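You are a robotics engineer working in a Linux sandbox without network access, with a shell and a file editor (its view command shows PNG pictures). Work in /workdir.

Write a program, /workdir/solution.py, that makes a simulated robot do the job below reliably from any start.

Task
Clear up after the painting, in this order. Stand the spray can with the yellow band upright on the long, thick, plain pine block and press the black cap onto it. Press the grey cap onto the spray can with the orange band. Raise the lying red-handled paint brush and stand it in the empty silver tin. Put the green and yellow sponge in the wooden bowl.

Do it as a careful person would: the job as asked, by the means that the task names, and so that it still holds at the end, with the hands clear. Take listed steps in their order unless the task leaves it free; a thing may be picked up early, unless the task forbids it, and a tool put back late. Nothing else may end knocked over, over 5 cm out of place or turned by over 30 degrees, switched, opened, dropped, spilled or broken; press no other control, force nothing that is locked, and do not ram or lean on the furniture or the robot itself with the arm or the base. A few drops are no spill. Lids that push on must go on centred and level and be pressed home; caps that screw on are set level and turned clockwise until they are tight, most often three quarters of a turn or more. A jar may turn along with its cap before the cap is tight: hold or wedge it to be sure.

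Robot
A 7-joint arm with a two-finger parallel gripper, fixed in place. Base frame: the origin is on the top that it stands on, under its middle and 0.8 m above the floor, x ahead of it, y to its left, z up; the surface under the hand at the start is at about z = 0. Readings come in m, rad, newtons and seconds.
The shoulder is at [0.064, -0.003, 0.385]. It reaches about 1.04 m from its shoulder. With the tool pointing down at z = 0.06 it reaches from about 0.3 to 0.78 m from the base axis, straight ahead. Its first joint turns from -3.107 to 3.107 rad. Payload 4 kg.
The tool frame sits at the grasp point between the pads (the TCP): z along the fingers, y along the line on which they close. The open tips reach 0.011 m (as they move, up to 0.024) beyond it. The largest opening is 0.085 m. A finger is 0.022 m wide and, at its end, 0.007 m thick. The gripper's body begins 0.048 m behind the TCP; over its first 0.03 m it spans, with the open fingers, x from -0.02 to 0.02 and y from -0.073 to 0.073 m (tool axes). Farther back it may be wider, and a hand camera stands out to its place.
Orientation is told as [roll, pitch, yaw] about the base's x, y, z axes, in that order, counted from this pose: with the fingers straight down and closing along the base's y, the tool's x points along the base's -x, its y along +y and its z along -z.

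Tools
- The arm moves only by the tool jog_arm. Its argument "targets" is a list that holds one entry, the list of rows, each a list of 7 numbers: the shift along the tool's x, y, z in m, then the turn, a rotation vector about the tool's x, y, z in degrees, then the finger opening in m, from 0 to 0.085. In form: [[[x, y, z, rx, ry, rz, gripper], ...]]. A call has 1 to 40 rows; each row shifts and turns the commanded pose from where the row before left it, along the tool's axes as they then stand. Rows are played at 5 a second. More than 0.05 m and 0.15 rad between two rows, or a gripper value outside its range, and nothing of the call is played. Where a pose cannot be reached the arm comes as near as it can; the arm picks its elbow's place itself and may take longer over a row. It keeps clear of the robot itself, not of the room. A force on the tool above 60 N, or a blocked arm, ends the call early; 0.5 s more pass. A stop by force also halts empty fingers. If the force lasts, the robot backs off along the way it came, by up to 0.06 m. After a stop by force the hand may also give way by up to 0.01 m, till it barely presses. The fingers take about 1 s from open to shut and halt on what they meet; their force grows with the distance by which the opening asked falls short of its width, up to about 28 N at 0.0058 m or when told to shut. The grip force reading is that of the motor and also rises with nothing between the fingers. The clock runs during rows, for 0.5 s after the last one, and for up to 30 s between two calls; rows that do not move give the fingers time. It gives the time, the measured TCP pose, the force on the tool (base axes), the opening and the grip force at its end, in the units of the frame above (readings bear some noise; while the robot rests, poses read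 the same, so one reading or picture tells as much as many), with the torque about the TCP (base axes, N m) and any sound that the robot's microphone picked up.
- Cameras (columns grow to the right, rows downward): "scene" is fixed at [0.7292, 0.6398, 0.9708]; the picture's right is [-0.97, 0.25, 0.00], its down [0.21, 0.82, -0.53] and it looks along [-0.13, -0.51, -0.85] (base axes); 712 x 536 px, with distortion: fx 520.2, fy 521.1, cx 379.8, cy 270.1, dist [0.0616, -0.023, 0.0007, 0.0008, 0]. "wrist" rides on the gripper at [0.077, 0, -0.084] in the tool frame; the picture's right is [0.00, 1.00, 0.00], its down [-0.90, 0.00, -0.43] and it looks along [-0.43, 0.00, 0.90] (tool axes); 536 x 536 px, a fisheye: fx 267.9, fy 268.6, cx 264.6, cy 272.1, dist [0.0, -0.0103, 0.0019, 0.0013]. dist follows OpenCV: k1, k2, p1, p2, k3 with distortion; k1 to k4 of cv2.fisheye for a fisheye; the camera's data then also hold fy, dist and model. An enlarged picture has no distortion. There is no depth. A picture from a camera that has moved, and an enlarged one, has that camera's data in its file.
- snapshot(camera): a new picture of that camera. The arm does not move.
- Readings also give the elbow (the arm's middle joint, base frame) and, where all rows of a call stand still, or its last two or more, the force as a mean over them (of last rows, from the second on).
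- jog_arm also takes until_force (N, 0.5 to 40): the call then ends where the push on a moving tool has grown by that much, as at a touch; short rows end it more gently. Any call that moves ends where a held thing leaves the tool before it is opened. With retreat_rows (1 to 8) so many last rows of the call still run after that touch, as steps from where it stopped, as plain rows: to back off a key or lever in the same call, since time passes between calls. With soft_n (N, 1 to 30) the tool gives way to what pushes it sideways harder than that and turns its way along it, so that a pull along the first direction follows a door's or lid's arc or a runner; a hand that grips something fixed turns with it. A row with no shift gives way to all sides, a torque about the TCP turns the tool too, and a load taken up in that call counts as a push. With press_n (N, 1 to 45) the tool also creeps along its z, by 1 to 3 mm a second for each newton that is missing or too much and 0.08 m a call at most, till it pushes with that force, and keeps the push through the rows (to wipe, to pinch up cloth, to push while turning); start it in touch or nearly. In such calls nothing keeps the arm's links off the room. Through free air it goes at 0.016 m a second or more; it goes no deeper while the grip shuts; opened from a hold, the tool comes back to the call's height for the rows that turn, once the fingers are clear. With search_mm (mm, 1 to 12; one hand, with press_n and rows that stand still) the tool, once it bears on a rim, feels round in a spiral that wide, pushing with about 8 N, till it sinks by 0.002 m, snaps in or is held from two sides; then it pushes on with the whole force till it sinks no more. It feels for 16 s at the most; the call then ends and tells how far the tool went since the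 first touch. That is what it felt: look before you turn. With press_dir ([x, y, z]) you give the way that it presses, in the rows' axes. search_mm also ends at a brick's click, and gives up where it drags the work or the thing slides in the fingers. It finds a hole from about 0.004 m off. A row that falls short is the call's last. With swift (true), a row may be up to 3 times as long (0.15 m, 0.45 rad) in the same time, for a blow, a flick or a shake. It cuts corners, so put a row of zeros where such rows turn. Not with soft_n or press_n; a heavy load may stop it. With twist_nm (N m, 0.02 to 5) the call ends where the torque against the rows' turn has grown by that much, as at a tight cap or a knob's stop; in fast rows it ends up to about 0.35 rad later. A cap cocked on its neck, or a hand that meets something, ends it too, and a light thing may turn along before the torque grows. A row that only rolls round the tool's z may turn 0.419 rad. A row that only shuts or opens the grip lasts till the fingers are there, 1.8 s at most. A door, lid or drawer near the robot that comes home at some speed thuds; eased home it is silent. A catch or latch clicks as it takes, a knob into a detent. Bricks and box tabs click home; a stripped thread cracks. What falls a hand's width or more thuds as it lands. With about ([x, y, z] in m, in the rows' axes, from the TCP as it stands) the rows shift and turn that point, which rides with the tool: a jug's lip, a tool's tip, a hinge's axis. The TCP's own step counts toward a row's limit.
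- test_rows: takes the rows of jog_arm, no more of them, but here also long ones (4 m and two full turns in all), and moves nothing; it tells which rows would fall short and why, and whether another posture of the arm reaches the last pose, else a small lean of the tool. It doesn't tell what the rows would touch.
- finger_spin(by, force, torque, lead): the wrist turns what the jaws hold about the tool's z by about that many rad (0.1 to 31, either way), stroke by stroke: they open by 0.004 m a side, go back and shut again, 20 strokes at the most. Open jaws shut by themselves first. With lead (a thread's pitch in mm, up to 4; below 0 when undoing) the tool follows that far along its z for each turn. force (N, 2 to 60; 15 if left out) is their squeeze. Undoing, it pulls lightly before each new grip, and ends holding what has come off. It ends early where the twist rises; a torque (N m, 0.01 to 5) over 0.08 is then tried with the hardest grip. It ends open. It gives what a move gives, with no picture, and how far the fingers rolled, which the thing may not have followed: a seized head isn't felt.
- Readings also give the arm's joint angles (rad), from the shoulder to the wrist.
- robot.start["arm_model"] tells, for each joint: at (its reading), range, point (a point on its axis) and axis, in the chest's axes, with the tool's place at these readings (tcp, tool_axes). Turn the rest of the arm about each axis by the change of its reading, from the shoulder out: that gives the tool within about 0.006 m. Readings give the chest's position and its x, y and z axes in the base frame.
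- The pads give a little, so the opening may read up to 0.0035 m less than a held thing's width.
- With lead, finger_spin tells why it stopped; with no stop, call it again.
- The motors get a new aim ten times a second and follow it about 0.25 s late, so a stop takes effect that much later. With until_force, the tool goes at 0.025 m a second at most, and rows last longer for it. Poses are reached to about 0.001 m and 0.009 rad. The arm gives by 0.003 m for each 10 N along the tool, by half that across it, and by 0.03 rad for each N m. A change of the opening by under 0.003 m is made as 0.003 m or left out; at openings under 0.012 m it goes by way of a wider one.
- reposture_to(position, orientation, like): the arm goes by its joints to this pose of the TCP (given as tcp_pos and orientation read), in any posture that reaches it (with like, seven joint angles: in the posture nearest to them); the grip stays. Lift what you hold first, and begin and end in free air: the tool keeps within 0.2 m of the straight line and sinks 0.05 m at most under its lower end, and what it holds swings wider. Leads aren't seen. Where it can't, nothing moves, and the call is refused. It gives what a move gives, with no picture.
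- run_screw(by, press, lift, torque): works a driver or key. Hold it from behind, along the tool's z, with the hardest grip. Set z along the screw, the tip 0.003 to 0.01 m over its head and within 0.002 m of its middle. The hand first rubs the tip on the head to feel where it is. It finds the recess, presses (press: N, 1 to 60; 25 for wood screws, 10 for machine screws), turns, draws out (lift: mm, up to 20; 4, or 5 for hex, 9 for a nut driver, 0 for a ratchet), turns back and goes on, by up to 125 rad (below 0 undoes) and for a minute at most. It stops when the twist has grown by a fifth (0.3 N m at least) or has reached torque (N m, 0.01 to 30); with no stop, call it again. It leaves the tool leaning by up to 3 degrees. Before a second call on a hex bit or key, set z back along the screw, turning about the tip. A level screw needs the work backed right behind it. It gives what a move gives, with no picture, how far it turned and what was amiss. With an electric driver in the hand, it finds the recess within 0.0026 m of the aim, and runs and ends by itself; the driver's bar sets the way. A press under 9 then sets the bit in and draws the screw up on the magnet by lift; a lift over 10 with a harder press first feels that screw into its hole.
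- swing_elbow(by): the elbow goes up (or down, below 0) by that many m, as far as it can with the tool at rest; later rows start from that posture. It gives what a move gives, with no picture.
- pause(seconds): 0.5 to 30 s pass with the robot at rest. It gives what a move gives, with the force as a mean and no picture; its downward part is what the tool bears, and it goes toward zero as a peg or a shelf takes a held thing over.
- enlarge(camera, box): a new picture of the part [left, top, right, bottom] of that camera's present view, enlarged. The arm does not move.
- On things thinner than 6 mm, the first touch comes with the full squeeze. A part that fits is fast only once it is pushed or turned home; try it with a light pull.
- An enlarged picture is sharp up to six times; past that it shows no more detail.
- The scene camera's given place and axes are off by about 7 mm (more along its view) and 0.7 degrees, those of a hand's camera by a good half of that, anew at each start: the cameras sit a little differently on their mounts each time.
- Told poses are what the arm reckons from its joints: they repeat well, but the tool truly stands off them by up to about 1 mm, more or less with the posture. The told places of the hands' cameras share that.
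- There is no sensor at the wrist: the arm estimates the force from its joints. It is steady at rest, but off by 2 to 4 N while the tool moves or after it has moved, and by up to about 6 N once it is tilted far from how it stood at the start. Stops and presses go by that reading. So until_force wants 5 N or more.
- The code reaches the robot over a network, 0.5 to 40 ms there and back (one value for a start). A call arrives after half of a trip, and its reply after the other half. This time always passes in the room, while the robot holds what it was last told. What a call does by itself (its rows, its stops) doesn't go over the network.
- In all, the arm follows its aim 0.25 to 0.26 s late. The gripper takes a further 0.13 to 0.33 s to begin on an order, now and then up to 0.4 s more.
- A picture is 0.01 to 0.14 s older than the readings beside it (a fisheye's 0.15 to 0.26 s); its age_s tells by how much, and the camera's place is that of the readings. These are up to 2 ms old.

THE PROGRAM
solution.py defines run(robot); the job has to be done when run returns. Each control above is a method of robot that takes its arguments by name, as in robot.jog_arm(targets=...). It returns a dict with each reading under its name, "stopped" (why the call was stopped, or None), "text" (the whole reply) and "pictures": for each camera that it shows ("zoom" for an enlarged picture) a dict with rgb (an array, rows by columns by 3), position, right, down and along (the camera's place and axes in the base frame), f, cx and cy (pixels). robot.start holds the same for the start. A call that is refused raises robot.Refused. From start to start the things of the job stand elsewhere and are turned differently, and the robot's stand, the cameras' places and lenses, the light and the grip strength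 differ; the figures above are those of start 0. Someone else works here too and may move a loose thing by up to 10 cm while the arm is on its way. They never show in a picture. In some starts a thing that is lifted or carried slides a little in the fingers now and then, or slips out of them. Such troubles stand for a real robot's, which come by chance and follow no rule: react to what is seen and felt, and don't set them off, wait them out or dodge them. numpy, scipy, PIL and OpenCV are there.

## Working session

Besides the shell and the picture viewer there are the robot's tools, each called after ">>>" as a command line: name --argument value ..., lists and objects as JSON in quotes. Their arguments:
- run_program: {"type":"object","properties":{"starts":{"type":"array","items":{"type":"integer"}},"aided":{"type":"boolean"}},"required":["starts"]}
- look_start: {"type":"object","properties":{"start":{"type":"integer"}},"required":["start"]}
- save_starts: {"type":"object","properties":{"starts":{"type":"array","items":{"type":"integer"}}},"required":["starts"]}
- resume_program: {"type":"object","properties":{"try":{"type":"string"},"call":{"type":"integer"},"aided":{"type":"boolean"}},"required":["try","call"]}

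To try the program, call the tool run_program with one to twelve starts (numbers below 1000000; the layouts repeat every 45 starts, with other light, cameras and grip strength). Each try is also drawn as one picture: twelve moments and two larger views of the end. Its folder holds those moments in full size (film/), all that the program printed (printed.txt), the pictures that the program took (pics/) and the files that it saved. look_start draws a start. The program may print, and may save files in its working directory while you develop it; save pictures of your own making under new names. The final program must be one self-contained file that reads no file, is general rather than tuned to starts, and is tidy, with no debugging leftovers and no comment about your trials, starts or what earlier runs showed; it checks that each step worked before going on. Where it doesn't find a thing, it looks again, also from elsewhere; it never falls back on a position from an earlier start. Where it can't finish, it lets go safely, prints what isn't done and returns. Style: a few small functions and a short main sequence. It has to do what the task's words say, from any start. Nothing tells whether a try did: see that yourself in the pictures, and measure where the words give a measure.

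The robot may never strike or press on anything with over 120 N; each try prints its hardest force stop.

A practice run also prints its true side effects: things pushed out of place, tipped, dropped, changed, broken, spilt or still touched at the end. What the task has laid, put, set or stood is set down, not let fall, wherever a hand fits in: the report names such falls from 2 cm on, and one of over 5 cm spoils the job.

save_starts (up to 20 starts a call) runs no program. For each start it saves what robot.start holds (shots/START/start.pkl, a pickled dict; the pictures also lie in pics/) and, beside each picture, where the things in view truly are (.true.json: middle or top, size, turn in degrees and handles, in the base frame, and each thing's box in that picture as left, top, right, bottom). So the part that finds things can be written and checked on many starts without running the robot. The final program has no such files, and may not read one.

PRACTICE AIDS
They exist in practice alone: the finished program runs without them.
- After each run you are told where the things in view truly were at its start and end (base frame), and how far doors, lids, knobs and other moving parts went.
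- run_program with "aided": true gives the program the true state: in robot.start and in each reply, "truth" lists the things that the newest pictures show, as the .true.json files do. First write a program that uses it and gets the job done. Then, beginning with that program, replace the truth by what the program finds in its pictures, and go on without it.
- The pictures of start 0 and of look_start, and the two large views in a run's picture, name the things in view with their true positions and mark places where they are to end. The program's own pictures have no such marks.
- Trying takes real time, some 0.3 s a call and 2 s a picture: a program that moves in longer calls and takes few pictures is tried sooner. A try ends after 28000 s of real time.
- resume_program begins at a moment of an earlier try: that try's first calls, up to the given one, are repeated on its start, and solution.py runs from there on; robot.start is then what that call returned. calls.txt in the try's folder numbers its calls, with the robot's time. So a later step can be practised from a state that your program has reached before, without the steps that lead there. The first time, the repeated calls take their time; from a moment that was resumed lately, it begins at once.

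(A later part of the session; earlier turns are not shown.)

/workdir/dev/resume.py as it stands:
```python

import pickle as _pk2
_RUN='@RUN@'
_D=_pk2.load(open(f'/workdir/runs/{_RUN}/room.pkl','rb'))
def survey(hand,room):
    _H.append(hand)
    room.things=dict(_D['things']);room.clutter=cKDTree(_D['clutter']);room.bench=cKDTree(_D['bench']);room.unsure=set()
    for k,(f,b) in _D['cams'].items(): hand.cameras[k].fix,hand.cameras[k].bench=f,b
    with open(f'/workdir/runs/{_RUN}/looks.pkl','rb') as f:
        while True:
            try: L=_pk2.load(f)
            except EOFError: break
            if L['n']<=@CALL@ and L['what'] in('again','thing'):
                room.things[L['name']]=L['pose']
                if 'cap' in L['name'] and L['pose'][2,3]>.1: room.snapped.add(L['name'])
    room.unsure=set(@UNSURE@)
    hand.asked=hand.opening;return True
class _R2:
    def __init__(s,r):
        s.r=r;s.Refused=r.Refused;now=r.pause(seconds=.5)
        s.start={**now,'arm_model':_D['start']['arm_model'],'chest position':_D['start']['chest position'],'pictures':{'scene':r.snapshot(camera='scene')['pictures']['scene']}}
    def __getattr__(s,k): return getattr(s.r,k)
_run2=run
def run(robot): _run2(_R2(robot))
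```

```bash
cd /workdir && cat parts/60_plan.py parts/90_main.py
```

```text
# ---------------------------------------------------------------- grips, seats and plans

# The straight drops with which the hand may come down to take each kind of thing, and to put it on its host.
RISES = {"can": ([0.1], [0.02]), "cap": ([0.06], [0.045]), "brush": ([0.04], [0.12]),
         "sponge": ([0.05], [0.055, 0.035, 0.02])}
FAIR_PRICE = 4  # a plan that costs more is tried only when simpler ones have failed
# The opening with which the finger tips draw a flat thing over the bench, where along it they may bear on it,
# and how far beyond that, so that it doesn't tip towards the robot.
RAKES = {"sponge": (0.04, [0], 0.014), "brush": (0.0, [0.035, -0.01, 0.075, -0.075], 0)}


@dataclass
class Grip:
    """A way to hold a thing: its price, the tool's pose in the thing's frame, the thing's width there, and the
    openings that take it, hold it and let it go."""
    price: float
    pose: np.ndarray
    width: float
    taking: float = OPEN
    holding: float = 0.0
    leaving: float = OPEN


def kind(name):
    return name.split()[-1]


def spins(count):
    return [frame(turn=angle * UP) for angle in np.arange(count) * 2 * np.pi / count]


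def low_grip(x, tilt, opening, spare):
    """Tool pose over x whose finger tips, at this opening, are `spare` above the ground."""
    reach = tip_reach(opening)
    height = reach * np.cos(tilt) + 0.011 * abs(np.sin(tilt)) + spare
    return aim((x - (reach - 0.012) * np.sin(tilt), 0, height), 0, tilt)


def rests(name):
    """The ways in which a thing may lie on the bench: as it should, half turned over, upside down, and on edge."""
    height, (length, width, _) = SHAPES[name].height, SHAPES[name].skin.max(0)
    ways = [np.eye(4), frame((-height / 2, 0, length), (0, np.pi / 2, 0)), frame(height * UP, (np.pi, 0, 0)),
            frame((0, height / 2, width), (np.pi / 2, 0, 0))]
    return ways[:{"can": 2, "cap": 3, "sponge": 4}.get(kind(name), 1)]


def grips_for(name):
    if kind(name) == "can":
        return [Grip(0.5 * abs(tilt - 1.2) + price, aim((-0.005, 0, 0.105), 0, tilt) @ roll, 0.066)
                for price, roll in zip((0, 0.8), spins(2)) for tilt in (1.2, 1.05, 1.4, 1.75, 2.05)]
    if kind(name) == "cap":
        return [Grip(min(4 * abs(tilt), 1.1) + 0.1 * abs(tilt), aim(0.026 * UP, 0, tilt) @ frame((0, 0, -0.005)), 0.066)
                for tilt in (0, 0.1, 0.25, 0.45, 0.8, -0.7, 1.1, -1.1, 2.3, -2.3, 2.05, 2.55, -2.55)]
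    if name == "brush":
        return [Grip(0.6 * abs(tilt - 0.1) + 2.5 * abs(lean) + place_price + gap_price,
                     frame((0, 0, 0.008 + 0.012 * abs(lean)), (lean, 0, 0)) @ low_grip(x, tilt, width, -0.006) @ roll,
                     width, width + spare, 0, 0.07)
                for lean in (0, 0.3, -0.3) for place_price, x, width in ((0, -0.035, 0.024), (1, -0.08, 0.03))
                for gap_price, spare in ((0, 0.031), (0.5, 0.014))
                for tilt in (0, 0.2, 0.4, -0.2, 0.6, -0.45, 0.8, -0.7) for roll in spins(2)]
    flat, _, flipped, on_edge = rests(name)
    return [Grip(0.3 * tilt, np.linalg.inv(rest) @ low_grip(-0.018 * tilt, tilt, squeezed, 0.005) @ roll,
                 squeezed + 0.001, squeezed + 0.035, squeezed, squeezed + 0.023)
            for rest, squeezed in ((flat, 0.045), (flipped, 0.045), (on_edge, 0.022))
            for tilt in (0.5, 0.25, 0, 0.75, 1.0) for roll in spins(2)]


def seats_for(name):
    """The poses, each with a price, that a thing may end in, in the frame of what takes it."""
    if kind(name) == "can":
        seats = [(20 * abs(x), (x, 0, 0.038), np.eye(4)) for x in (0, 0.03, -0.03)]
    elif kind(name) == "cap":
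        seats = [(0, (0, 0, 0.147), np.eye(4))]
    elif name == "brush":
        seats = [(0, (0, 0, 0.113), frame((-0.0085, 0, 0), (0, np.pi / 2, 0)))]
    else:
        flat, _, flipped, on_edge = rests(name)
        seats = [(abs(tilt) + price, (0, 0, height + 0.03 * abs(tilt)), frame(turn=(0, tilt, 0)) @ rest)
                 for price, height, rest in ((0, 0.018, flat), (0.6, 0.028, flat), (1.2, 0.038, flat),
                                             (5, 0.018, flipped), (6, 0.018, on_edge))
                 for tilt in (0, -0.25, 0.25, -0.5)]
    return [(price, frame(place) @ spin @ lean) for price, place, lean in seats for spin in spins(24)]


def free_places(room, name):
    """Poses, each with a price, on bare stretches of the bench that are in easy reach and well off its edge."""
    arm, shape = room.arm, SHAPES[name]
    others = np.vstack([room.clutter.data] + [room.skin(other) for other in room.things if other != name])
    others = cKDTree(others[others[:, 2] < 0.3, :2])
    spots = [spot for spot in grid_of(0.8, 0.04) if 0.42 < arm.radius(spot) < 0.66]
    twins, goals = spins(shape.symmetry or 2), []
    for rank, rest in enumerate(rests(name)):
        footprint, places = thinned(carry(rest, shape.skin) * [1, 1, 0], 0.03), []
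        turns = (0, 0.6, -0.6) if shape.symmetry and abs(rest[2, 2]) > 0.9 else np.arange(12) * np.pi / 6
        for spot, turn in itertools.product(spots, turns):
            pose = frame(spot, (arm.heading(spot) + turn) * UP)
            outline = carry(pose, footprint)
            margin = others.query(outline[:, :2])[0].min()
            if margin > 0.02 and room.bench.query(spot + 1.3 * (outline - spot))[0].max() < 0.03:
                off_bench = np.mean(room.bench.query(spot + grid_of(0.15, 0.05))[0] > 0.04)
                awkward = 2.5 * rank + 0.03 * abs(wrap(turn)) + 0.5 * abs(rest[0, 2] * np.cos(turn))
                places.append((awkward + 1.5 * np.exp(-margin / 0.07) + 2 * off_bench, pose @ rest))
        goals += sorted(places, key=lambda place: place[0])[:48]
    return [(price, pose @ twin) for price, pose in goals for twin in twins]


def goals_for(room, name, host):
    """Where a thing may go: onto its host or, with none, onto the bench."""
    return [(price, room.things[host] @ seat) for price, seat in seats_for(name)] if host else free_places(room, name)


def way_to_put(room, name, held, grip, host, goals, joints, limit=np.inf):
    """The best way to one of the goals for a thing that is held so, with the arm now in this posture."""
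    poses = [(price, goal @ np.linalg.inv(held)) for price, goal in goals]
    rises = RISES[kind(name)][1] if host else [0.02]
    return room.way_to(poses, rises, room.gauge(grip.leaving, name, held, host), limit, joints)


def grip_chooser(room, name, host):
    """A function that finds, for a pose of a thing, the grip and the way to take it that serve best to put it."""
    grips, goals = grips_for(name), goals_for(room, name, host)

    def put_after(grip, joints, limit):
        return way_to_put(room, name, np.linalg.inv(grip.pose), grip, host, goals, joints, limit)

    @functools.cache
    def easiest_put(index):
        return put_after(grips[index], None, np.inf)

    def choose(pose, limit=np.inf):
        best = None
        for index, grip in enumerate(grips):
            poses = [(grip.price, pose @ spin @ grip.pose) for spin in spins(SHAPES[name].symmetry or 24)]
            way = room.way_to(poses, RISES[kind(name)][0], room.gauge(grip.taking, name), limit - 0.3)
            if way and easiest_put(index) and way.cost + easiest_put(index).cost < limit:
                if onward := put_after(grip, way.end, limit - way.cost):
                    best, limit = (grip, way), way.cost + onward.cost
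        return best

    return choose


def is_alike(shape, a, b):
    """Whether a shape lies in much the same place and way in two poses."""
    x, _, z = np.diag(a[:3, :3].T @ b[:3, :3])
    return gap(a, b)[0] < 0.08 and z > 0.7 and (not shape.symmetry or abs(x) > 0.95)


def way_to_lay(room, name, held, grip, joints):
    """The best way to lay a held thing on the bench, if possible so that it can go on to its host from there."""
    goals, choose, ways = free_places(room, name), grip_chooser(room, name, HOSTS[name]), []
    while len(ways) < 8 and (way := way_to_put(room, name, held, grip, None, goals, joints)):
        if choose(way.pose @ held, FAIR_PRICE):
            return way
        ways.append(way)
        goals = [goal for goal in goals if not is_alike(SHAPES[name], goal[1], way.pose @ held)]
    return ways[0] if ways else None


def plan_draw(room, name, choose, limit):
    """The way onto a flat thing and the shift that draws it to where it can be taken; None if there is none."""
    arm, pose, (opening, places, beyond) = room.arm, room.things[name], RAKES[name]
    middle = carry(pose, SHAPES[name].height / 2 * UP)
    presses = [(0.3 * tilt + 0.2 * rank, frame(middle * [1, 1, 2] + x * pose[:3, 0], (arm.heading(middle) + turn) * UP)
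                @ low_grip(beyond, tilt, opening, -0.006))
               for rank, x in enumerate(places) for tilt in (0.3, 0.5, 0.7, 0.9, 1.1, 1.25)
               for turn in (0, 0.3, -0.3, 0.6, -0.6)]
    shifts = [shift for shift in sorted(grid_of(0.33, 0.04), key=np.linalg.norm)
              if arm.radius(middle + shift) < arm.radius(middle) - 0.3 * np.linalg.norm(shift)]
    helps = functools.cache(lambda index: choose(shifted(pose, shifts[index]), limit))
    gauge = room.gauge(opening, name)
    while way := room.way_to(presses, [0.03], gauge):
        drawing = room.gauge(opening, name, np.linalg.inv(way.pose) @ pose)
        needed = min(0.005, drawing([way.end])[0] - 0.002)
        for index, shift in enumerate(shifts):
            path = arm.follow(way.end, shifted(way.pose, shift))
            lift = path and drawing(path).min() > needed and arm.follow(path[-1], shifted(way.pose, shift + 0.1 * UP))
            if lift and gauge(lift).min() > 0.01 and helps(index):
                return way, shift * (1 + 0.01 / np.linalg.norm(shift))
        presses = [press for press in presses if np.dot(gap(press[1], way.pose), (10, 1)) > 0.35]
    return None


# ---------------------------------------------------------------- the job

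# Each thing with its host, in the order of the job.
HOSTS = {"yellow can": "block", "black cap": "yellow can", "grey cap": "orange can", "brush": "tin", "sponge": "bowl"}
# Where the middle of each kind of thing belongs in the frame of its host, and how far it may be off.
HOMES = {"can": ((0, 0, 0.128), (0.068, 0.015, 0.01)), "cap": ((0, 0, 0.173), (0.025, 0.025, 0.015)),
         "brush": ((0, 0, 0.11), (0.04, 0.04, 0.025)), "sponge": ((0, 0, 0.04), (0.04, 0.04, 0.025))}
TRIES = 12


def is_home(room, name, pose):
    """Whether a thing at this pose is on its host; a cap must also have snapped on."""
    if HOSTS.get(name) not in room.things or (kind(name) == "cap" and name not in room.snapped):
        return False
    middle = carry(np.linalg.inv(room.things[HOSTS[name]]) @ pose, SHAPES[name].height / 2 * UP)
    place, leeway = HOMES[kind(name)]
    return bool(np.all(np.abs(middle - place) < leeway))


def steps_left(hand, room):
    """The things that haven't been seen on their hosts, in order."""
    return [name for name in HOSTS
            if name in room.unsure or name == hand.load or not is_home(room, name, room.things[name])]


def advance(hand, room, name, limit):
    """Do what comes next to get a thing onto its host; `limit` is the highest price that a plan may have."""
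    host = HOSTS[name]
    if hand.load:
        put(hand, room, host if hand.load == name and host not in room.unsure else None, limit)
    elif host in room.unsure or name in room.unsure:
        find_again(hand, room, host if host in room.unsure else name)
    elif room.things[host][2, 2] < 0.9:
        raise Trouble(f"the {host} has fallen over", weight=TRIES)
    else:
        fetch(hand, room, name, host, limit)


def work(hand, room):
    """Go on with the first step that is left, until all are done or have used up their tries."""
    tries = dict.fromkeys(HOSTS, 0.0)
    while name := next((name for name in steps_left(hand, room) if tries[name] < TRIES), None):
        try:
            advance(hand, room, name, FAIR_PRICE + 0.5 * tries[name])
            tries[name] += 0.2
        except Trouble as trouble:
            print(f"{name}: {trouble}")
            tries[name] += trouble.weight
            recover(hand, room)


def wind_up(hand, room):
    """Set down what the hand still holds, and tell what isn't done."""
    for _ in range(3):
        try:
            if hand.load:
                put(hand, room, None, np.inf)
        except Trouble as trouble:
            print(f"setting down: {trouble}")
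            recover(hand, room)
    for name in steps_left(hand, room):
        print(f"not done: {name} to {HOSTS[name]}")


def run(robot):
    hand = Hand(robot)
    room = Room(hand.arm, robot.start["pictures"]["scene"])
    if survey(hand, room):
        work(hand, room)
    wind_up(hand, room)
```

```bash
cd /workdir && cat parts/70_look.py parts/80_act.py
```

```text
# ---------------------------------------------------------------- looking round

# Look-outs for the hand camera: heading from the scene's middle, radius, height, and the tool's own heading and tilt.
STATIONS = [(0.05, 0.4, 0.5, -1.3, 1.5), (-0.3, 0.4, 0.5, -1.3, 1.5), (-0.65, 0.4, 0.5, -1.3, 1.5),
            (0.1, 0.54, 0.49, 0, 1.2), (-0.15, 0.42, 0.4, -0.6, 0.35), (-0.55, 0.4, 0.42, -0.5, 0.45),
            (-0.4, 0.68, 0.3, 0, 0.9), (0, 0.7, 0.3, 0, 0.9), (0.4, 0.7, 0.3, 0, 0.8), (0.8, 0.66, 0.3, 0, 0.7),
            (0.3, 0.38, 0.4, 0.4, 0.25), (0.8, 0.38, 0.4, 0, 0.25)]
TUCKED = np.array([0.3, 0, 0, 2.15, -0.6, -0.2, 1.2])  # joints that keep the hand close in while the wrist turns over
STEREO = [frame((-0.04, side, -0.019)) for side in (0.045, -0.045)]
# How far each kind of thing may settle on its host, along and about the base's axes.
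PLAY = {"can": [0.01, 0.01, 0, 0, 0, 0], "cap": [0.004, 0.004, 0.005, 0.08, 0.08, 0],
        "brush": [0.008, 0.008, 0.003, 0.12, 0.12, 0.3], "sponge": [0.008, 0.008, 0.005, 0.15, 0.15, 0.2]}
BRUSH_LEAN = frame((-0.024, 0, 0.003), (0, 0.43, 0))  # how the brush tips over against the tin's rim


def travel(hand, room, joints):
    route = room.route(hand.joints, joints, room.gauge(hand.opening))
    if not route:
        raise Trouble("no clear way for the arm")
    for posture in route:
        hand.swing(posture)


def visit(hand, room, pose, beside=()):
    """Take the empty hand to a pose if it is well clear there and at the steps `beside` it; tells whether it did."""
    postures = [room.arm.postures(pose @ step)[:1] for step in (np.eye(4), *beside)]
    gauge = room.gauge(hand.opening)
    is_clear = all(postures) and gauge(np.vstack(postures)).min() > 0.035
    route = is_clear and room.route(hand.joints, postures[0][0], gauge)
    for posture in route or ():
        hand.swing(posture)
    return bool(route)


def tuck_in(hand, room):
    """Raise the upper arm in its own plane with the hand close in, and then undo the twist that this leaves."""
    tucked = TUCKED + room.arm.heading(room.middle) * np.eye(7)[0]
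    twist = np.clip(hand.joints[0] - tucked[0], -2.7, 2.7)
    try:
        travel(hand, room, tucked + twist * np.array([1, 0, 1, 0, 0, 0, 0]))
        travel(hand, room, tucked)
    except Trouble as trouble:
        print(f"tucking in: {trouble}")
        recover(hand, room)


def tour(hand, room):
    """Go round the look-outs, and yield the tool's pose at each."""
    for turn, radius, height, yaw, tilt in STATIONS:
        heading = room.arm.heading(room.middle) + turn
        pose = aim(room.arm.polar(heading, radius, height), heading + yaw, tilt)
        try:
            if visit(hand, room, pose, STEREO):
                yield pose
        except Trouble as trouble:
            print(f"looking round: {trouble}")
            recover(hand, room)


def vantages(hand, room, middle):
    """Yield where the hand is, if that is near a spot, and then at up to three places that give a view of it."""
    if np.linalg.norm(hand.pose[:3, 3] - middle) < 0.3:
        yield
    poses = [aim(middle, room.arm.heading(middle) + turn, tilt) @ frame((0, 0, -distance))
             for turn in np.arange(-2, 2.1, 0.5) for tilt in (0.3, 0.6, 0.9, 1.15) for distance in (0.2, 0.3)]
    seen = [hand.pose]
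    for pose in sorted(poses, key=lambda pose: np.dot(gap(pose, hand.pose), (3, 1))):
        is_new = len(seen) < 4 and all(gap(pose, other)[0] > 0.12 for other in seen)
        if is_new and room.is_mapped(pose[:3, 3]) and visit(hand, room, pose):
            seen.append(pose)
            yield


def open_spots(room, name, middle, radius):
    """Spots of the mapped bench round a middle that no other known thing covers."""
    spots = middle * [1, 1, 0] + grid_of(radius, 0.01)
    others = [room.skin(other) for other in room.things if other != name and other not in room.unsure]
    others = np.vstack([stand_points(room.arm)] + [skin for skin in others if skin[:, 2].min() < 0.01])
    return spots[room.is_mapped(spots) & (cKDTree(others[:, :2]).query(spots[:, :2])[0] > 0.02)]


def clutter_points(room, view, cloud):
    """The stereo points of a view that are near enough to trust and don't belong to a known thing."""
    points = carry(view.pose, cloud)
    points = points[np.linalg.norm(cloud, axis=1) < np.where(points[:, 2] > 0.07, 0.9, 0.68)]
    for skin in map(room.skin, room.things):
        near = cKDTree(skin).query(points, distance_upper_bound=0.07)[0] < 0.07
        points = points[~near | (view.sample(view.past(skin).mask, points, False) > 0)]
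    return points


def survey(hand, room):
    """Tour the look-outs, calibrate the cameras, map the obstacles and find the things; tells whether it could."""
    views, clouds = [], []

    def remap():
        room.map(np.vstack([clutter_points(room, view, cloud) for view, cloud in zip(views, clouds)]))

    tuck_in(hand, room)
    for pose in tour(hand, room):
        triple = hand.look(["wrist"])
        for step in STEREO:
            hand.jog(pose @ step)
            triple += hand.look(["wrist"])
        views.append(triple[0])
        clouds.append(surface(*triple))
        remap()
    if len(views) < 3:
        return False
    views += hand.look(["scene"])
    calibrate(views, room.middle)
    room.things = find_all(views, open_spots(room, None, room.middle, 0.75))
    room.unsure -= set(room.things)
    remap()
    return True


def guesses_on_bench(room, name, views, middle, radius):
    """Poses, with their scores, in which a thing may stand or lie round a middle; the best first."""
    spots = open_spots(room, name, middle, radius)
    guesses = [guess for rest in rests(name) for guess in search(SHAPES[name], rest, views, spots, 2)]
    return sorted(guesses, key=lambda guess: -guess[1])


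def guesses_propped(room, name, views, middle):
    """Poses, with scores that doubt them, in which a thing may have fallen partly or wholly onto another."""
    shape, guesses = SHAPES[name], []
    for other in sorted(set(room.things) - room.unsure - {name, "block"}):
        views = [view.past(room.skin(other)) for view in views]
    for rest, (tilt, rise) in itertools.product(rests(name), ((0.3, 0), (-0.3, 0), (0, 0.038))):
        if rise or not is_round(shape, rest):
            rest = frame(turn=(0, tilt, 0)) @ rest
            rest = shifted(rest, (rise - carry(rest, shape.skin)[:, 2].min()) * UP)
            guesses += search(shape, rest, views, middle * [1, 1, 0] + grid_of(0.2, 0.01), 1)
    for pose, _ in sorted(guesses, key=lambda guess: -guess[1])[:3]:
        pose, score = refine(shape, pose, views, [0.008, 0.008, 0.008, 0.1, 0.1, 0.1])
        if carry(pose, shape.skin)[:, 2].min() > -0.004:
            yield pose, score - 0.06


def best_on_host(room, name, host, views):
    shape, seats = SHAPES[name], [seat for _, seat in seats_for(name)]
    if name == "brush":
        shape, seats = HANDLE, seats + [spin @ BRUSH_LEAN @ seats[0] for spin in spins(48)]
    seats = room.things[host] @ np.array(seats)
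    seats = seats[np.argsort(-likeness(shape, seats, views, 0.006))[:4]]
    return likeliest(refine(shape, seat, views, PLAY[kind(name)], doubt=0.02) for seat in seats)


def best_nearby(room, name, last, views):
    """The likeliest pose of a thing near its last one, with its score: on its host, as it was left, or fallen."""
    shape, host = SHAPES[name], HOSTS.get(name)
    pose, score = last, 0
    if host in room.things and np.linalg.norm((last - room.things[host])[:2, 3]) < 0.15:
        pose, score = best_on_host(room, name, host, views)
    if score > SURE:
        return pose, score
    stayed, there = slide(shape, last, views)
    guesses = [(pose, score), (stayed, there + 0.03), *guesses_on_bench(room, name, views, last[:3, 3], 0.2)]
    if likeliest(guesses)[1] < SURE:
        guesses += guesses_propped(room, name, views, last[:3, 3])
    return likeliest(guesses)


def look_closely(hand, room, name, last):
    """Look for a thing near a pose, from several sides if need be; returns its likeliest pose and the score."""
    views, pose, score = [], last, 0
    for _ in vantages(hand, room, carry(last, SHAPES[name].height / 2 * UP)):
        views += hand.look()
        pose, score = best_nearby(room, name, last, views)
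        if score > FOUND:
            room.things[name] = pose
        is_expected = len(views) > 2 or gap(pose, last)[0] < 0.03
        if (score > SURE and is_expected) or (score > LIKELY and is_home(room, name, pose)):
            break
    return pose, score


def find_again(hand, room, name):
    """Look for a thing where it was last, and then all over the bench."""
    pose, score = look_closely(hand, room, name, room.things[name]) if name in room.things else (None, 0)
    if score < LIKELY and not (score > FOUND and is_home(room, name, pose)):
        views = [hand.look(["wrist"])[0] for _ in tour(hand, room)] + hand.look(["scene"])
        for guess, rough_score in guesses_on_bench(room, name, views, room.middle, 0.75)[:3]:
            if score < SURE and rough_score > 0.25:
                pose, score = likeliest([(pose, score), look_closely(hand, room, name, guess)])
    if score < FOUND:
        raise Trouble(f"the {name} is nowhere to be seen", weight=4)
    room.things[name] = pose
    if name == "black cap" and abs(pose[2, 2]) > 0.99 and pose[2, 3] < 0.1:
        feel_cap(hand, room, name)
    room.unsure.discard(name)


def follow_roll(hand):
    """Note that the brush has rolled onto its flat faces between the pads, which the narrow opening gives away."""
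    if hand.load == "brush" and hand.opening < 0.018:
        middle = SHAPES["brush"].height / 2 * UP
        roll = np.arctan2(-hand.held[1, 1], hand.held[1, 2])
        hand.held = hand.held @ frame(middle, (wrap(2 * roll) / 2, 0, 0)) @ frame(-middle)
        hand.held[1, 3] -= carry(hand.held, middle)[1]


def follow_load(hand, views):
    """Note how the thing in the hand has slid or swung between the pads; only a long one shows a swing well."""
    shape, tool = PINCHED_SPONGE if hand.load == "sponge" else SHAPES[hand.load], hand.pose
    is_long = kind(hand.load) in ("can", "brush")

    def rated(pose):
        change = np.dot(gap(pose @ np.linalg.inv(hand.held), tool), (33, 2 if is_long else 4))
        return pose, likeness(shape, pose[None], views, 0.0015)[0] - 0.12 * min(change, 1)

    def refined(start, play=0.004):
        return rated(refine(shape, start, views, [play, 0, play, 0, 12 * play, 0], tool, 0.03 if is_long else 0.1)[0])

    swings = [frame(turn=(0, swing, 0)) @ hand.held for swing in (np.arange(-0.45, 0.5, 0.15) if is_long else [0])]
    pose, score = likeliest([refined(tool @ hand.held, 0.016)] + [refined(tool @ swing) for swing in swings])
    if score < FOUND and shape is not PINCHED_SPONGE:
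        slid = np.array([tool @ frame((x, 0, z)) @ swing for x, z, _ in grid_of(0.06, 0.01) for swing in swings])
        slid = slid[np.argsort(-likeness(shape, slid, views, 0.006))[:4]]
        pose, score = likeliest([(pose, score), *map(refined, slid)])
    if score > max(FOUND if shape is PINCHED_SPONGE else 0.22, rated(tool @ hand.held)[1] + 0.015):
        hand.held = np.linalg.inv(tool) @ pose


def clear_view(room, name, view, skins):
    """A view, less what is hidden by those of the solids with these skins that stand in front of a thing."""
    own = room.skin(name)
    for skin in skins:
        is_nearer = np.linalg.norm(skin.mean(0) - view.eye) < np.linalg.norm(own.mean(0) - view.eye)
        if is_nearer and cKDTree(unit(skin - view.eye)).query(unit(own - view.eye))[0].min() < 0.02:
            view = view.past(skin)
    return view


def follow_thing(room, name, views):
    """Bring a resting thing's pose up to date; raises a Trouble if its place is in view but empty."""
    shape, last = SHAPES[name], room.things[name]
    shown = [view.sample(view.mask, room.skin(name), False).mean() for view in views]
    pose, score = slide(shape, last, views)
    if score < SURE and max(shown) > 0.4:
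        rest = shifted(last, -last[:3, 3] * [1, 1, 0])
        for other, likeness_there in search(shape, rest, views, open_spots(room, name, last[:3, 3], 0.14), 2)[:1]:
            if likeness_there > max(FOUND, score + 0.08):
                pose, score = other, likeness_there
    if score > FOUND and (shown[0] > 0.3 or gap(pose, last)[0] > 0.006):
        room.things[name] = pose
    if score < 0.22 and np.any(np.greater(shown, (0.7, 0.8))):
        room.unsure.add(name)
        raise Trouble(f"the {name} isn't where it was")


def watch(hand, room, name):
    """Look at what the hand holds and at the thing that it is heading for."""
    views = hand.look()
    hand.check()
    if hand.load:
        follow_roll(hand)
        follow_load(hand, views)
        views = [view.past(carry(hand.pose @ hand.held, SHAPES[hand.load].skin)) for view in views]
    if name:
        others = [room.skin(other) for other in set(room.things) - room.unsure - {name, hand.load, HOSTS.get(name)}]
        follow_thing(room, name, [clear_view(room, name, view, others) for view in views])


# ---------------------------------------------------------------- handling

def keep_watch(hand, room, target, way, wanted):
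    """Look, and raise a Trouble if the tool's last pose as now known, `wanted()`, is no longer that of the way."""
    watch(hand, room, target)
    if np.any(np.greater(gap(wanted(), way.pose), (0.015, 0.2))):
        raise Trouble("things have moved", weight=0.5)


def close_in(hand, room, target, way, stops, wanted):
    """Go down a way, looking at the target and correcting the aim at each stop."""
    for stop in stops:
        for _ in range(3):
            goal = shifted(wanted(), stop)
            if hand.jog(goal, until_force=9) or gap(hand.pose, goal)[0] > 0.01:
                if not hand.load or hand.holds():
                    room.blocked.append(way.pose)
                raise Trouble(hand.reading["stopped"] or "the hand fell short")
            keep_watch(hand, room, target, way, wanted)
            if np.all(np.less(gap(hand.pose, shifted(wanted(), stop)), (0.003, 0.05))):
                break
        hand.trail.append(hand.pose)


def reach_for(hand, room, name, way, opening, stops):
    """Bring the empty hand down a way to a thing; returns the way's last pose, corrected for where the thing is."""
    relative = np.linalg.inv(room.things[name]) @ way.pose
    travel(hand, room, way.top)
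    hand.fingers(opening)
    close_in(hand, room, name, way, stops, lambda: room.things[name] @ relative)
    return room.things[name] @ relative


def feel_cap(hand, room, name):
    """Feel with the shut fingers which way up a standing cap is, as a dark one looks much the same either way."""
    middle = carry(room.things[name], SHAPES[name].height / 2 * UP)
    dips = [(tilt, aim(middle + 0.008 * UP, room.arm.heading(middle) + turn, tilt) @ frame((0, 0, -tip_reach(0))))
            for tilt in (0, 0.2, 0.4, 0.6) for turn in np.arange(8) * np.pi / 4]
    if way := room.way_to(dips, [0.035], room.gauge(0, name)):
        inside = reach_for(hand, room, name, way, 0, way.stops[:-1])
        hand.jog(inside, pace=0.002, until_force=6)
        if (gap(hand.pose, inside)[0] > 0.009) != (room.things[name][2, 2] > 0):
            room.things[name] = room.things[name] @ rests(name)[2]
        hand.back_out()


def take(hand, room, name, grip, way):
    reach_for(hand, room, name, way, grip.taking, way.stops)
    hand.fingers(grip.holding)
    if not hand.pinches() or abs(hand.opening - grip.width) > 0.007:
        hand.fingers(grip.taking)
        room.unsure.add(name)
        room.blocked.append(way.pose)
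        raise Trouble("the fingers missed it")
    hand.load, hand.held, hand.grip = name, np.linalg.inv(grip.pose), grip
    room.snapped.discard(name)
    inward = unit((room.arm.shoulder - hand.pose[:3, 3]) * [1, 1, 0]) * (room.arm.radius(hand.pose[:3, 3]) > 0.9)
    hand.trail = [shifted(hand.pose, LOW * (UP + inward))]
    hand.back_out()


def draw(hand, room, name, way, shift):
    """Draw a flat thing over the bench under the finger tips."""
    hand.jog(reach_for(hand, room, name, way, RAKES[name][0], way.stops[:-1]), pace=0.002, until_force=7)
    hand.jog(shifted(hand.pose, shift), pace=0.007, until_force=18)
    room.things[name] = shifted(room.things[name], shift)
    room.unsure.add(name)
    hand.trail = [shifted(hand.pose, 0.1 * UP)]
    hand.back_out()


def fetch(hand, room, name, host, limit):
    """Take a thing with a grip that serves to put it on its host or, failing that, to lay it more handily."""
    for goal, most in ((host, limit), (None, np.inf)):
        choose = grip_chooser(room, name, goal)
        if plan := choose(room.things[name], most):
            return take(hand, room, name, *plan)
        if name in RAKES and (plan := plan_draw(room, name, choose, most)):
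            return draw(hand, room, name, *plan)
    room.unsure.add(name)
    raise Trouble("no way to take it", weight=2)


def bring(hand, room, host, way, wanted):
    """Carry the load to the second stop of a way, with an eye on it and on the host."""
    gauge, load = room.gauge(hand.opening, hand.load, hand.held), carry(hand.held, SHAPES[hand.load].skin)
    route = room.low_route(hand.joints, way.second, gauge, load)
    if not route:
        room.blocked.append(way.pose)
        raise Trouble("no clear way for the arm")
    for left, posture in zip(range(len(route), 0, -1), route):
        hand.swing(posture)
        if left % 2 == 0:
            keep_watch(hand, room, host, way, wanted)
    hand.trail = [shifted(way.pose, way.stops[0])]


def press_home(hand):
    """Push the held cap down, a little at a time, until it snaps on; then ease off."""
    for _ in range(24):
        if "snap" in str(hand.reading.get("heard")) or hand.reading["ft_force"][2] > 48:
            break
        hand.jog(shifted(hand.pose, -0.0015 * UP))
    snapped = "snap" in str(hand.reading.get("heard"))
    hand.jog(shifted(hand.pose, max(hand.reading["ft_force"][2] - 3, 0) / 3300 * UP))
    if not snapped:
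        raise Trouble("it didn't snap on", weight=2)


def let_go(hand, room, pose):
    """Open the fingers on a thing that should now be at this pose, and back away."""
    room.things[hand.load] = pose
    room.unsure.add(hand.load)
    hand.load = hand.held = None
    hand.fingers(hand.grip.leaving)
    hand.back_out()


def put(hand, room, host, limit):
    """Set the held thing down on its host or, if there is no good way to that, on a free place of the bench."""
    name = hand.load
    watch(hand, room, None)
    way = host and way_to_put(room, name, hand.held, hand.grip, host, goals_for(room, name, host), hand.joints, limit)
    if not way:
        host, way = None, way_to_lay(room, name, hand.held, hand.grip, hand.joints)
    if not way:
        raise Trouble("no way to put it down", weight=4)
    seat = np.linalg.inv(room.things.get(host, np.eye(4))) @ way.pose @ hand.held

    def wanted():
        return room.things.get(host, np.eye(4)) @ seat @ np.linalg.inv(hand.held)

    bring(hand, room, host, way, wanted)
    close_in(hand, room, host, way, way.stops[1:-1], wanted)
    hand.jog(shifted(wanted(), -0.006 * UP), pace=0.0015, until_force=6)
    short, is_capping = gap(hand.pose, wanted())[0], host and kind(name) == "cap"
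    if is_capping and hand.holds() and abs(short - 0.03) < 0.006:
        hand.held = hand.held @ rests(name)[2]
        raise Trouble("it is upside down")
    if short > 0.02 or not hand.holds():
        raise Trouble("it didn't come down to its place")
    if is_capping:
        press_home(hand)
        room.snapped.add(name)
    let_go(hand, room, wanted() @ hand.held)


def note_loss(hand, room):
    """Mark a lost load, and its host if that is near, to be looked for, and plan to rise clear of them.
    What the fingers have caught by an end is first set down where it is."""
    name, below = hand.load, hand.pose[:3, 3] * [1, 1, 0]
    if hand.pinches():
        height = carry(hand.pose @ hand.held, SHAPES[name].skin)[:, 2].min()
        hand.jog(shifted(hand.pose, -height * UP), pace=0.004, until_force=5)
        hand.fingers(OPEN)
    if np.linalg.norm(room.things[HOSTS[name]][:2, 3] - below[:2]) < 0.15:
        room.unsure.add(HOSTS[name])
    room.things[name] = frame(below)
    room.unsure.add(name)
    hand.load = hand.held = None
    gauge = room.gauge(hand.opening, name)
    for rise in () if hand.trail and hand.trail[0][2, 3] > hand.pose[2, 3] + 0.04 else (0.12, 0.08, 0.04):
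        path = room.arm.follow(hand.joints, shifted(hand.pose, rise * UP))
        if path and gauge(path).min() > 0.005:
            hand.trail = [shifted(hand.pose, rise * UP)]
            break


def recover(hand, room):
    """After a trouble: note a lost load, and get back into free air."""
    for _ in range(3):
        try:
            hand.reading = hand.robot.pause(seconds=1)
            if hand.load and not hand.holds():
                note_loss(hand, room)
            hand.back_out()
            return
        except Trouble as trouble:
            print(f"backing out: {trouble}")
            if "blocked" in str(trouble):
                break
    hand.trail = []
```

```bash
cd /workdir && cat dev/harness.py dev/build.sh dev/lg.sh dev/lib.py dev/v2.py; ls runs | tail -12
```

```text
import pickle as _pk,time as _tm
_N={'black spray paint can':'yellow can','gray primer spray can':'orange can','pine offcut':'block','paint brush':'brush','brush tin':'tin','sponge':'sponge','wooden candy bowl':'bowl'}
class _Spy:
    def __init__(s,r): s.r=r;s.start=r.start;s.Refused=r.Refused;s.truth=[];s.n=0;s.t=0;s.f=open('log.txt','w');s.looks=[];s.pic=0;s.seen={}
    def log(s,*a): print(f'[{s.n} {s.t:.0f}s p{s.pic}]',*a,file=s.f,flush=True)
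    def __getattr__(s,k):
        def f(**kw):
            try: v=getattr(s.r,k)(**kw)
            except s.Refused as e: s.log('REFUSED',k,np.round(kw.get('like',0),2),str(e)[:150]);raise
            s.n+=1;s.t=v.get('time',s.t)
            if k=='snapshot':
                s.pic+=1
                if kw['camera']=='wrist': s.truth=[]
                s.truth=s.truth+(v.get('truth') or [])
            if v.get('stopped') or v.get('heard'): s.log(k,'STOP',v.get('stopped'),'HEARD',v.get('heard'),np.round(v['ft_force'],1),np.round(v['tcp_pos'],4),v['opening'])
            return v
        return f
def _err(name,pose):
    c=carry(pose,SHAPES[name].height/2*UP);T=[t for t in _S.truth if _N.get(t['name'])==name or (t['name']=='lid' and 'cap' in name)]
    if not T: return f'at {np.round(c,3)}'
    t=min(T,key=lambda t:np.linalg.norm(c-t['centre']));return f'err {np.round((c-t["centre"])*1e3,1)}'
def _wrap(n,before=None,after=None):
    f=globals()[n]
    def g(*a,**k):
        if before: before(*a,**k)
        r=f(*a,**k)
        if after: after(r,*a,**k)
        return r
    globals()[n]=g
def _pack(v): return dict(rgb=cv2.imencode('.png',v.rgb)[1],mask=cv2.imencode('.png',v.mask)[1],told=v.told,focal=v.focal,centre=v.centre,fisheye=v.fisheye,dist=v.dist,fix=v.camera.fix,bench=v.camera.bench)
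def _keep(what,name,pose,views,**k):
    with open('looks.pkl','ab') as f: _pk.dump(dict(what=what,name=name,pose=pose,views=[_pack(v) for v in views],truth=_S.truth,tool=_H[0].pose,opening=_H[0].opening,n=_S.n,**k),f)
_H=[];_G=[]
def _sc(name,pose,views): return '/'.join(f'{likeness(HANDLE if name=='brush' and abs(pose[2,0])>.8 and not _H[0].load else SHAPES[name],pose[None],V,0.0015)[0]:.2f}' for V in [views]+[[v] for v in views[-2:]])+' shown '+'/'.join(f'{v.sample(v.mask,carry(pose,SHAPES[name].skin),False).mean():.1f}' for v in views[-2:])
_wrap('follow_thing',lambda room,name,views:_keep('thing',name,room.things[name],views),lambda r,room,name,views:_S.log('  thing',name,_sc(name,room.things[name],views),_err(name,room.things[name])))
def _fl(r,hand,views):
    d=hand.held@hand.grip.pose;_S.log('  load',hand.load,_sc(hand.load,hand.pose@hand.held,views),_err(hand.load,hand.pose@hand.held),'slid',np.round(d[[0,2],3]*1e3),round(turn_of(d)[1],2),round(hand.opening,4),hand.reading['grasp_force'])
_wrap('follow_load',lambda hand,views:_keep('load',hand.load,hand.pose@hand.held,views),_fl)
_look=Hand.look
def _lk(s,*a):
    v=_look(s,*a);_G[:]=(_G+v)[-2:];return v
Hand.look=_lk
def _fa(r,hand,room,name): _keep('again',name,room.things[name],_G);_S.log('found',name,_sc(name,room.things[name],_G),_err(name,room.things[name]),np.round(room.things[name][2,:3],2))
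_wrap('find_again',lambda hand,room,name:_S.log('find_again',name),_fa)
_wrap('best_nearby',None,lambda r,room,name,last,views:(_keep('near',name,last,views[-2:],result=r,things=dict(room.things),k=len(views)),_S.log('  near',name,round(r[1],2),_err(name,r[0]),np.round(r[0][2,:3],2))))
_wrap('feel_cap',None,lambda r,hand,room,name:_S.log('FELT',np.round(room.things[name][2,:3],2)))
_wrap('take',lambda hand,room,name,grip,way:_S.log('TAKE',name,'grip',[i for i,x in enumerate(grips_for(name)) if np.allclose(x.pose,grip.pose)],round(way.cost,2),np.round(way.end,2),np.round(way.stops[0],2)))
_fg=Hand.fingers
def _fg2(s,o):
    _fg(s,o)
    if o<.05: _S.log('  fingers',o,s.opening,s.reading['grasp_force'])
Hand.fingers=_fg2
_wrap('draw',lambda hand,room,name,way,shift:_S.log('DRAW',np.round(shift,2)))
_wrap('close_in',lambda hand,room,target,way,stops,wanted:hand.load and _S.log('PUT',hand.load,target,round(way.cost,2),np.round(way.end,2),np.round(way.stops[0],2)))
_wrap('let_go',lambda hand,room,pose:_S.log('let go',np.round(hand.pose[:3,3],4),np.round(hand.reading['ft_force'],1),hand.opening,np.round((hand.pose@hand.held)[:3,3],4)))
_wrap('bring',lambda hand,room,host,way,wanted:_S.log('BRING',hand.load,host,round(way.cost,2),np.round(way.pose[:3,3],3)))
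_wrap('note_loss',lambda hand,room:_S.log('LOST',hand.load,np.round(hand.pose[:3,3],3)))
_wrap('recover',lambda hand,room:_S.log('RECOVER',np.round(hand.pose[:3,3],3)))
_wrap('visit',None,lambda r,hand,room,pose,beside=():beside and not r and _S.log('skipped station',np.round(pose[:3,3],2)))
def _sv(r,hand,room):
    _S.log('survey',{n:np.round(p[:2,3],3).tolist() for n,p in room.things.items()},room.unsure,f'cpu {_tm.process_time():.0f}')
    _pk.dump(dict(things=room.things,clutter=room.clutter.data,bench=room.bench.data,cams={k:(c.fix,c.bench) for k,c in hand.cameras.items()},start={k:v for k,v in _S.start.items() if k!='pictures'},middle=room.middle),open('room.pkl','wb'))
_wrap('survey',lambda hand,room:_H.append(hand),_sv)
_wrap('calibrate',None,lambda r,views,middle:_keep('survey',None,middle,views))
_run=run;_print=print
def run(robot):
    global _S,print
    _S=_Spy(robot)
    def print(*a,**k):
        _print(*a,**k)
        if 'file' not in k: _S.log('>>',*a)
    _run(_S);_S.log('end',f'cpu {_tm.process_time():.0f}')
#!/bin/sh
cd /workdir
case "$1" in final) cat parts/[0-9]*.py;; scen) cat parts/[0-9]*.py dev/harness.py dev/scen.py;;
resume) cat parts/[0-9]*.py dev/harness.py; sed "s/@RUN@/$2/; s/@CALL@/$3/; s/@UNSURE@/$4/" dev/resume.py;;
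*) cat parts/[0-9]*.py dev/harness.py;; esac > solution.py
python -c "import solution"; wc -l solution.py
#!/bin/sh
cut -c1-210 /workdir/runs/$1/log.txt | grep -v '  fingers\|  thing\|  load\|skipped\|force on the tool changed\|PUT \|find_again\|survey' | sed 's/; the commanded pose.*HEARD/ /; s/; the commanded.*//; s/  */ /g'
import glob,sys,pickle,json,time
sys.path.insert(0,'/workdir/dev')
from mont import mont
for _f in sorted(glob.glob('/workdir/parts/[0-9]*.py')): exec(compile(open(_f).read(),_f,'exec'))
np.set_printoptions(precision=3,suppress=True,linewidth=200)
def start(s): return pickle.load(open(f'/workdir/shots/{s}/start.pkl','rb'))
def loadpic(f):
    p=json.load(open(f[:-4]+'.json')); p['rgb']=cv2.imread(f)[:,:,::-1].copy(); return p
def plotcloud(P,yaw=-45,out='view/a.png',rng=(-.4,1.1,-.5,1.3),S=600,extra=None):
    Q=P@Rotation.from_euler('z',yaw,degrees=True).as_matrix()
    def draw(u,v,w,sel,rng):
        im=np.zeros((int((rng[3]-rng[2])*S),int((rng[1]-rng[0])*S),3),np.uint8)
        x=((u-rng[0])*S).astype(int);y=((rng[3]-v)*S).astype(int);ok=sel&(x>=0)&(y>=0)&(x<im.shape[1])&(y<im.shape[0])
        o=np.argsort(w[ok]);col=cv2.applyColorMap(np.clip(np.sqrt(np.clip(Q[ok,2][o],0,1)/0.7)*255+10,0,255).astype(np.uint8),cv2.COLORMAP_TURBO)[:,0]
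        im[y[ok][o],x[ok][o]]=col
        for g in np.arange(-1,1.5,.1):
            xx=int((g-rng[0])*S);yy=int((rng[3]-g)*S)
            if 0<=xx<im.shape[1]: im[::6,xx]=120;cv2.putText(im,f'{g:.1f}',(xx,12),0,.4,(255,255,255))
            if 0<=yy<im.shape[0]: im[yy,::6]=120;cv2.putText(im,f'{g:.1f}',(0,yy),0,.4,(255,255,255))
        return im
    a=draw(Q[:,0],Q[:,1],Q[:,2],Q[:,2]>-.05,rng);b=draw(Q[:,0],Q[:,2],Q[:,1],(Q[:,1]<1.1)&(Q[:,1]>.25),(rng[0],rng[1],-.1,1.1))
    mont([a,b],2,out)
import os
def surveys():
    out={}
    for f in sorted(glob.glob('/workdir/runs/*/survey.pkl')):
        n=f.split('/')[-2]
        if int(n[:3])>=15 or n=='012_start1': out[int(n.split('start')[1])]=f
    return out
NAMES={'black spray paint can':'yellow can','gray primer spray can':'orange can','pine offcut':'block','paint brush':'brush','brush tin':'tin','sponge':'sponge','wooden candy bowl':'bowl'}
def truths(D):
    T={};lids=[]
    for d in [x for t in D['tri'] for x in t]+D['scenes']:
        for t in d['truth'] or []:
            if t['name'] in NAMES:
                yaw=np.radians(t.get('yaw',0))
                if t['name']=='sponge':
                    c=np.array(t['corners'])[:,:2];e=max((c[1]-c[0],c[2]-c[1]),key=np.linalg.norm);yaw=np.arctan2(e[1],e[0])
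                T[NAMES[t['name']]]=np.array([*t['centre'][:2],yaw])
            if t['name']=='lid' and not any(np.hypot(*(np.array(t['centre'][:2])-l))<.02 for l in lids): lids.append(np.array(t['centre'][:2]))
    if len(lids)==2:
        b=T['block'][:2];lids.sort(key=lambda l:np.linalg.norm(l-b));T['black cap']=np.r_[lids[0],0];T['grey cap']=np.r_[lids[1],0]
    return T
def load(s,recal=False):
    f=surveys()[s];D=pickle.load(open(f,'rb'));arm=Arm(D['start']);sc=D['start']['pictures']['scene']
    mid=sc['position']-sc['along']*sc['position'][2]/sc['along'][2]
    cams={k:Camera(np.eye(4),np.zeros(3)) for k in('wrist','scene')}
    mk=lambda d:View(d['pic'],cams[d['cam']],arm.balls(d['q'],hand_balls(OPEN)))
    if recal or not os.path.exists(f+'.cal'):
        calibrate([mk(t[0]) for t in D['tri']]+[mk(d) for d in D['scenes'][-1:]],mid);pickle.dump({k:(c.fix,c.bench) for k,c in cams.items()},open(f+'.cal','wb'))
    cams={k:Camera(*v) for k,v in pickle.load(open(f+'.cal','rb')).items()}
    D.update(arm=arm,cams=cams,mid=mid,V=[[mk(d) for d in t] for t in D['tri']],S=[mk(d) for d in D['scenes']],T=truths(D))
    return D
def overlay(v,shape,pose,half=None,size=300,im=None):
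    eye=carry(np.linalg.inv(pose),v.eye);fr=np.sum(shape.normals*(eye-shape.faces),1)>0;a,b=fr[shape.sides];vis=(a!=b)|(shape.marked&(a|b))
    A=v.pixels(carry(pose,shape.edges-shape.tangents/2))[vis];B=v.pixels(carry(pose,shape.edges+shape.tangents/2))[vis]
    c=(A.min(0)+A.max(0))/2;half=half or np.ptp(A,axis=0).max()*.7+4;k=size/2/half
    M=np.array([[k,0,size/2-k*c[0]],[0,k,size/2-k*c[1]]]);im=cv2.warpAffine((v.rgb[:,:,::-1]*(.6+.4*v.mask[...,None])).astype(np.uint8),M,(size,size),flags=cv2.INTER_CUBIC)
    for p,q in zip(A,B): cv2.line(im,tuple(((p*k+M[:,2])*16).astype(int)),tuple((((p+q)/2*k+M[:,2])*16).astype(int)),(255,255,0),1,16,4)
    return im
def cloud(s):
    f=surveys()[s]+'.cloud'
    if not os.path.exists(f):
        D=load(s);P=[]
        for t in D['V']:
            p=carry(t[0].pose,surface(*t));P.append((p,np.linalg.norm(p-t[0].eye,axis=1)))
        pickle.dump((P,D['T']),open(f,'wb'))
    return pickle.load(open(f,'rb'))
def unpack(d):
    v=View.__new__(View);v.rgb=cv2.imdecode(d['rgb'],1);v.mask=cv2.imdecode(d['mask'],0);v.camera=Camera(d['fix'],d['bench']);v.fields={}
    for k in('told','focal','centre','fisheye','dist'): setattr(v,k,d[k])
    v.tones=np.log(v.rgb.astype(np.float32)+12)@OPPONENTS;return v
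def looks(run):
    out=[]
    with open(f'/workdir/runs/{run}/looks.pkl','rb') as f:
        while True:
            try: out.append(pickle.load(f))
            except EOFError: return out
def true_of(L,name=None):
    name=name or L['name'];c=carry(L['pose'],SHAPES[name].height/2*UP)
    T=[t for t in L['truth'] if NAMES.get(t['name'])==name or (t['name']=='lid' and 'cap' in name)]
    return min(T,key=lambda t:np.linalg.norm(c-t['centre'])) if T else None
def room_of(run):
    D=pickle.load(open(f'/workdir/runs/{run}/room.pkl','rb'));arm=Arm(D['start']);room=Room.__new__(Room)
    room.snapped=set();room.arm,room.things,room.unsure,room.blocked,room.middle=arm,D['things'],set(),[],D['middle'];room.clutter=cKDTree(D['clutter']);room.bench=cKDTree(D['bench']);return room,D
def picviews(run,idx,opening=OPEN):
    """views from the pics folder (wrist pose gives the posture)"""
    room,D=room_of(run);cams={k:Camera(*v) for k,v in D['cams'].items()};arm=room.arm
    F={int(os.path.basename(f).split('_')[0]):f for f in glob.glob(f'/workdir/runs/{run}/pics/*.png')};out=[];balls=np.zeros((0,4))
    for i in idx:
        p=loadpic(F[i]);cam='wrist' if 'wrist' in F[i] else 'scene'
        if cam=='wrist':
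            told=frame(p['position'],turn_of(np.c_[p['right'],p['down'],p['along']]))
            tool=told@np.linalg.inv(frame((0.077,0,-0.084),turn_of(np.c_[[0,1,0],[-0.9026,0,-0.4305],[-0.4305,0,0.9026]])))
            q=arm.postures(tool);hb=hand_balls(opening);balls=arm.balls(q[0],hb) if q else np.c_[carry(tool,hb[:,:3]),hb[:,3]]
        out.append(View(p,cams[cam],balls))
    return out
exec(open('/workdir/dev/lib.py').read())
ims=[]
for run,what,name,ns in eval(sys.argv[1]):
    for L in looks(run):
        if L['what']==what and L['name']==name and L['n'] in ns:
            t=true_of(L);print(L['n'],t and {k:v for k,v in t.items() if k in('centre','yaw','tilt','foot_top_z')})
            p=L['result'][0] if 'result' in L else L['pose']
            for v in L['views']:
                v=unpack(v);ims.append(overlay(v,SHAPES[name],p,size=300,half=200 if v.fisheye else 110))
mont(ims,4,'view/a.png')
032_start124
032_start125
032_start126
032_start127
034_start120
034_start122
034_start125
034_start128
034_start129
034_start130
034_start131
034_start132
```

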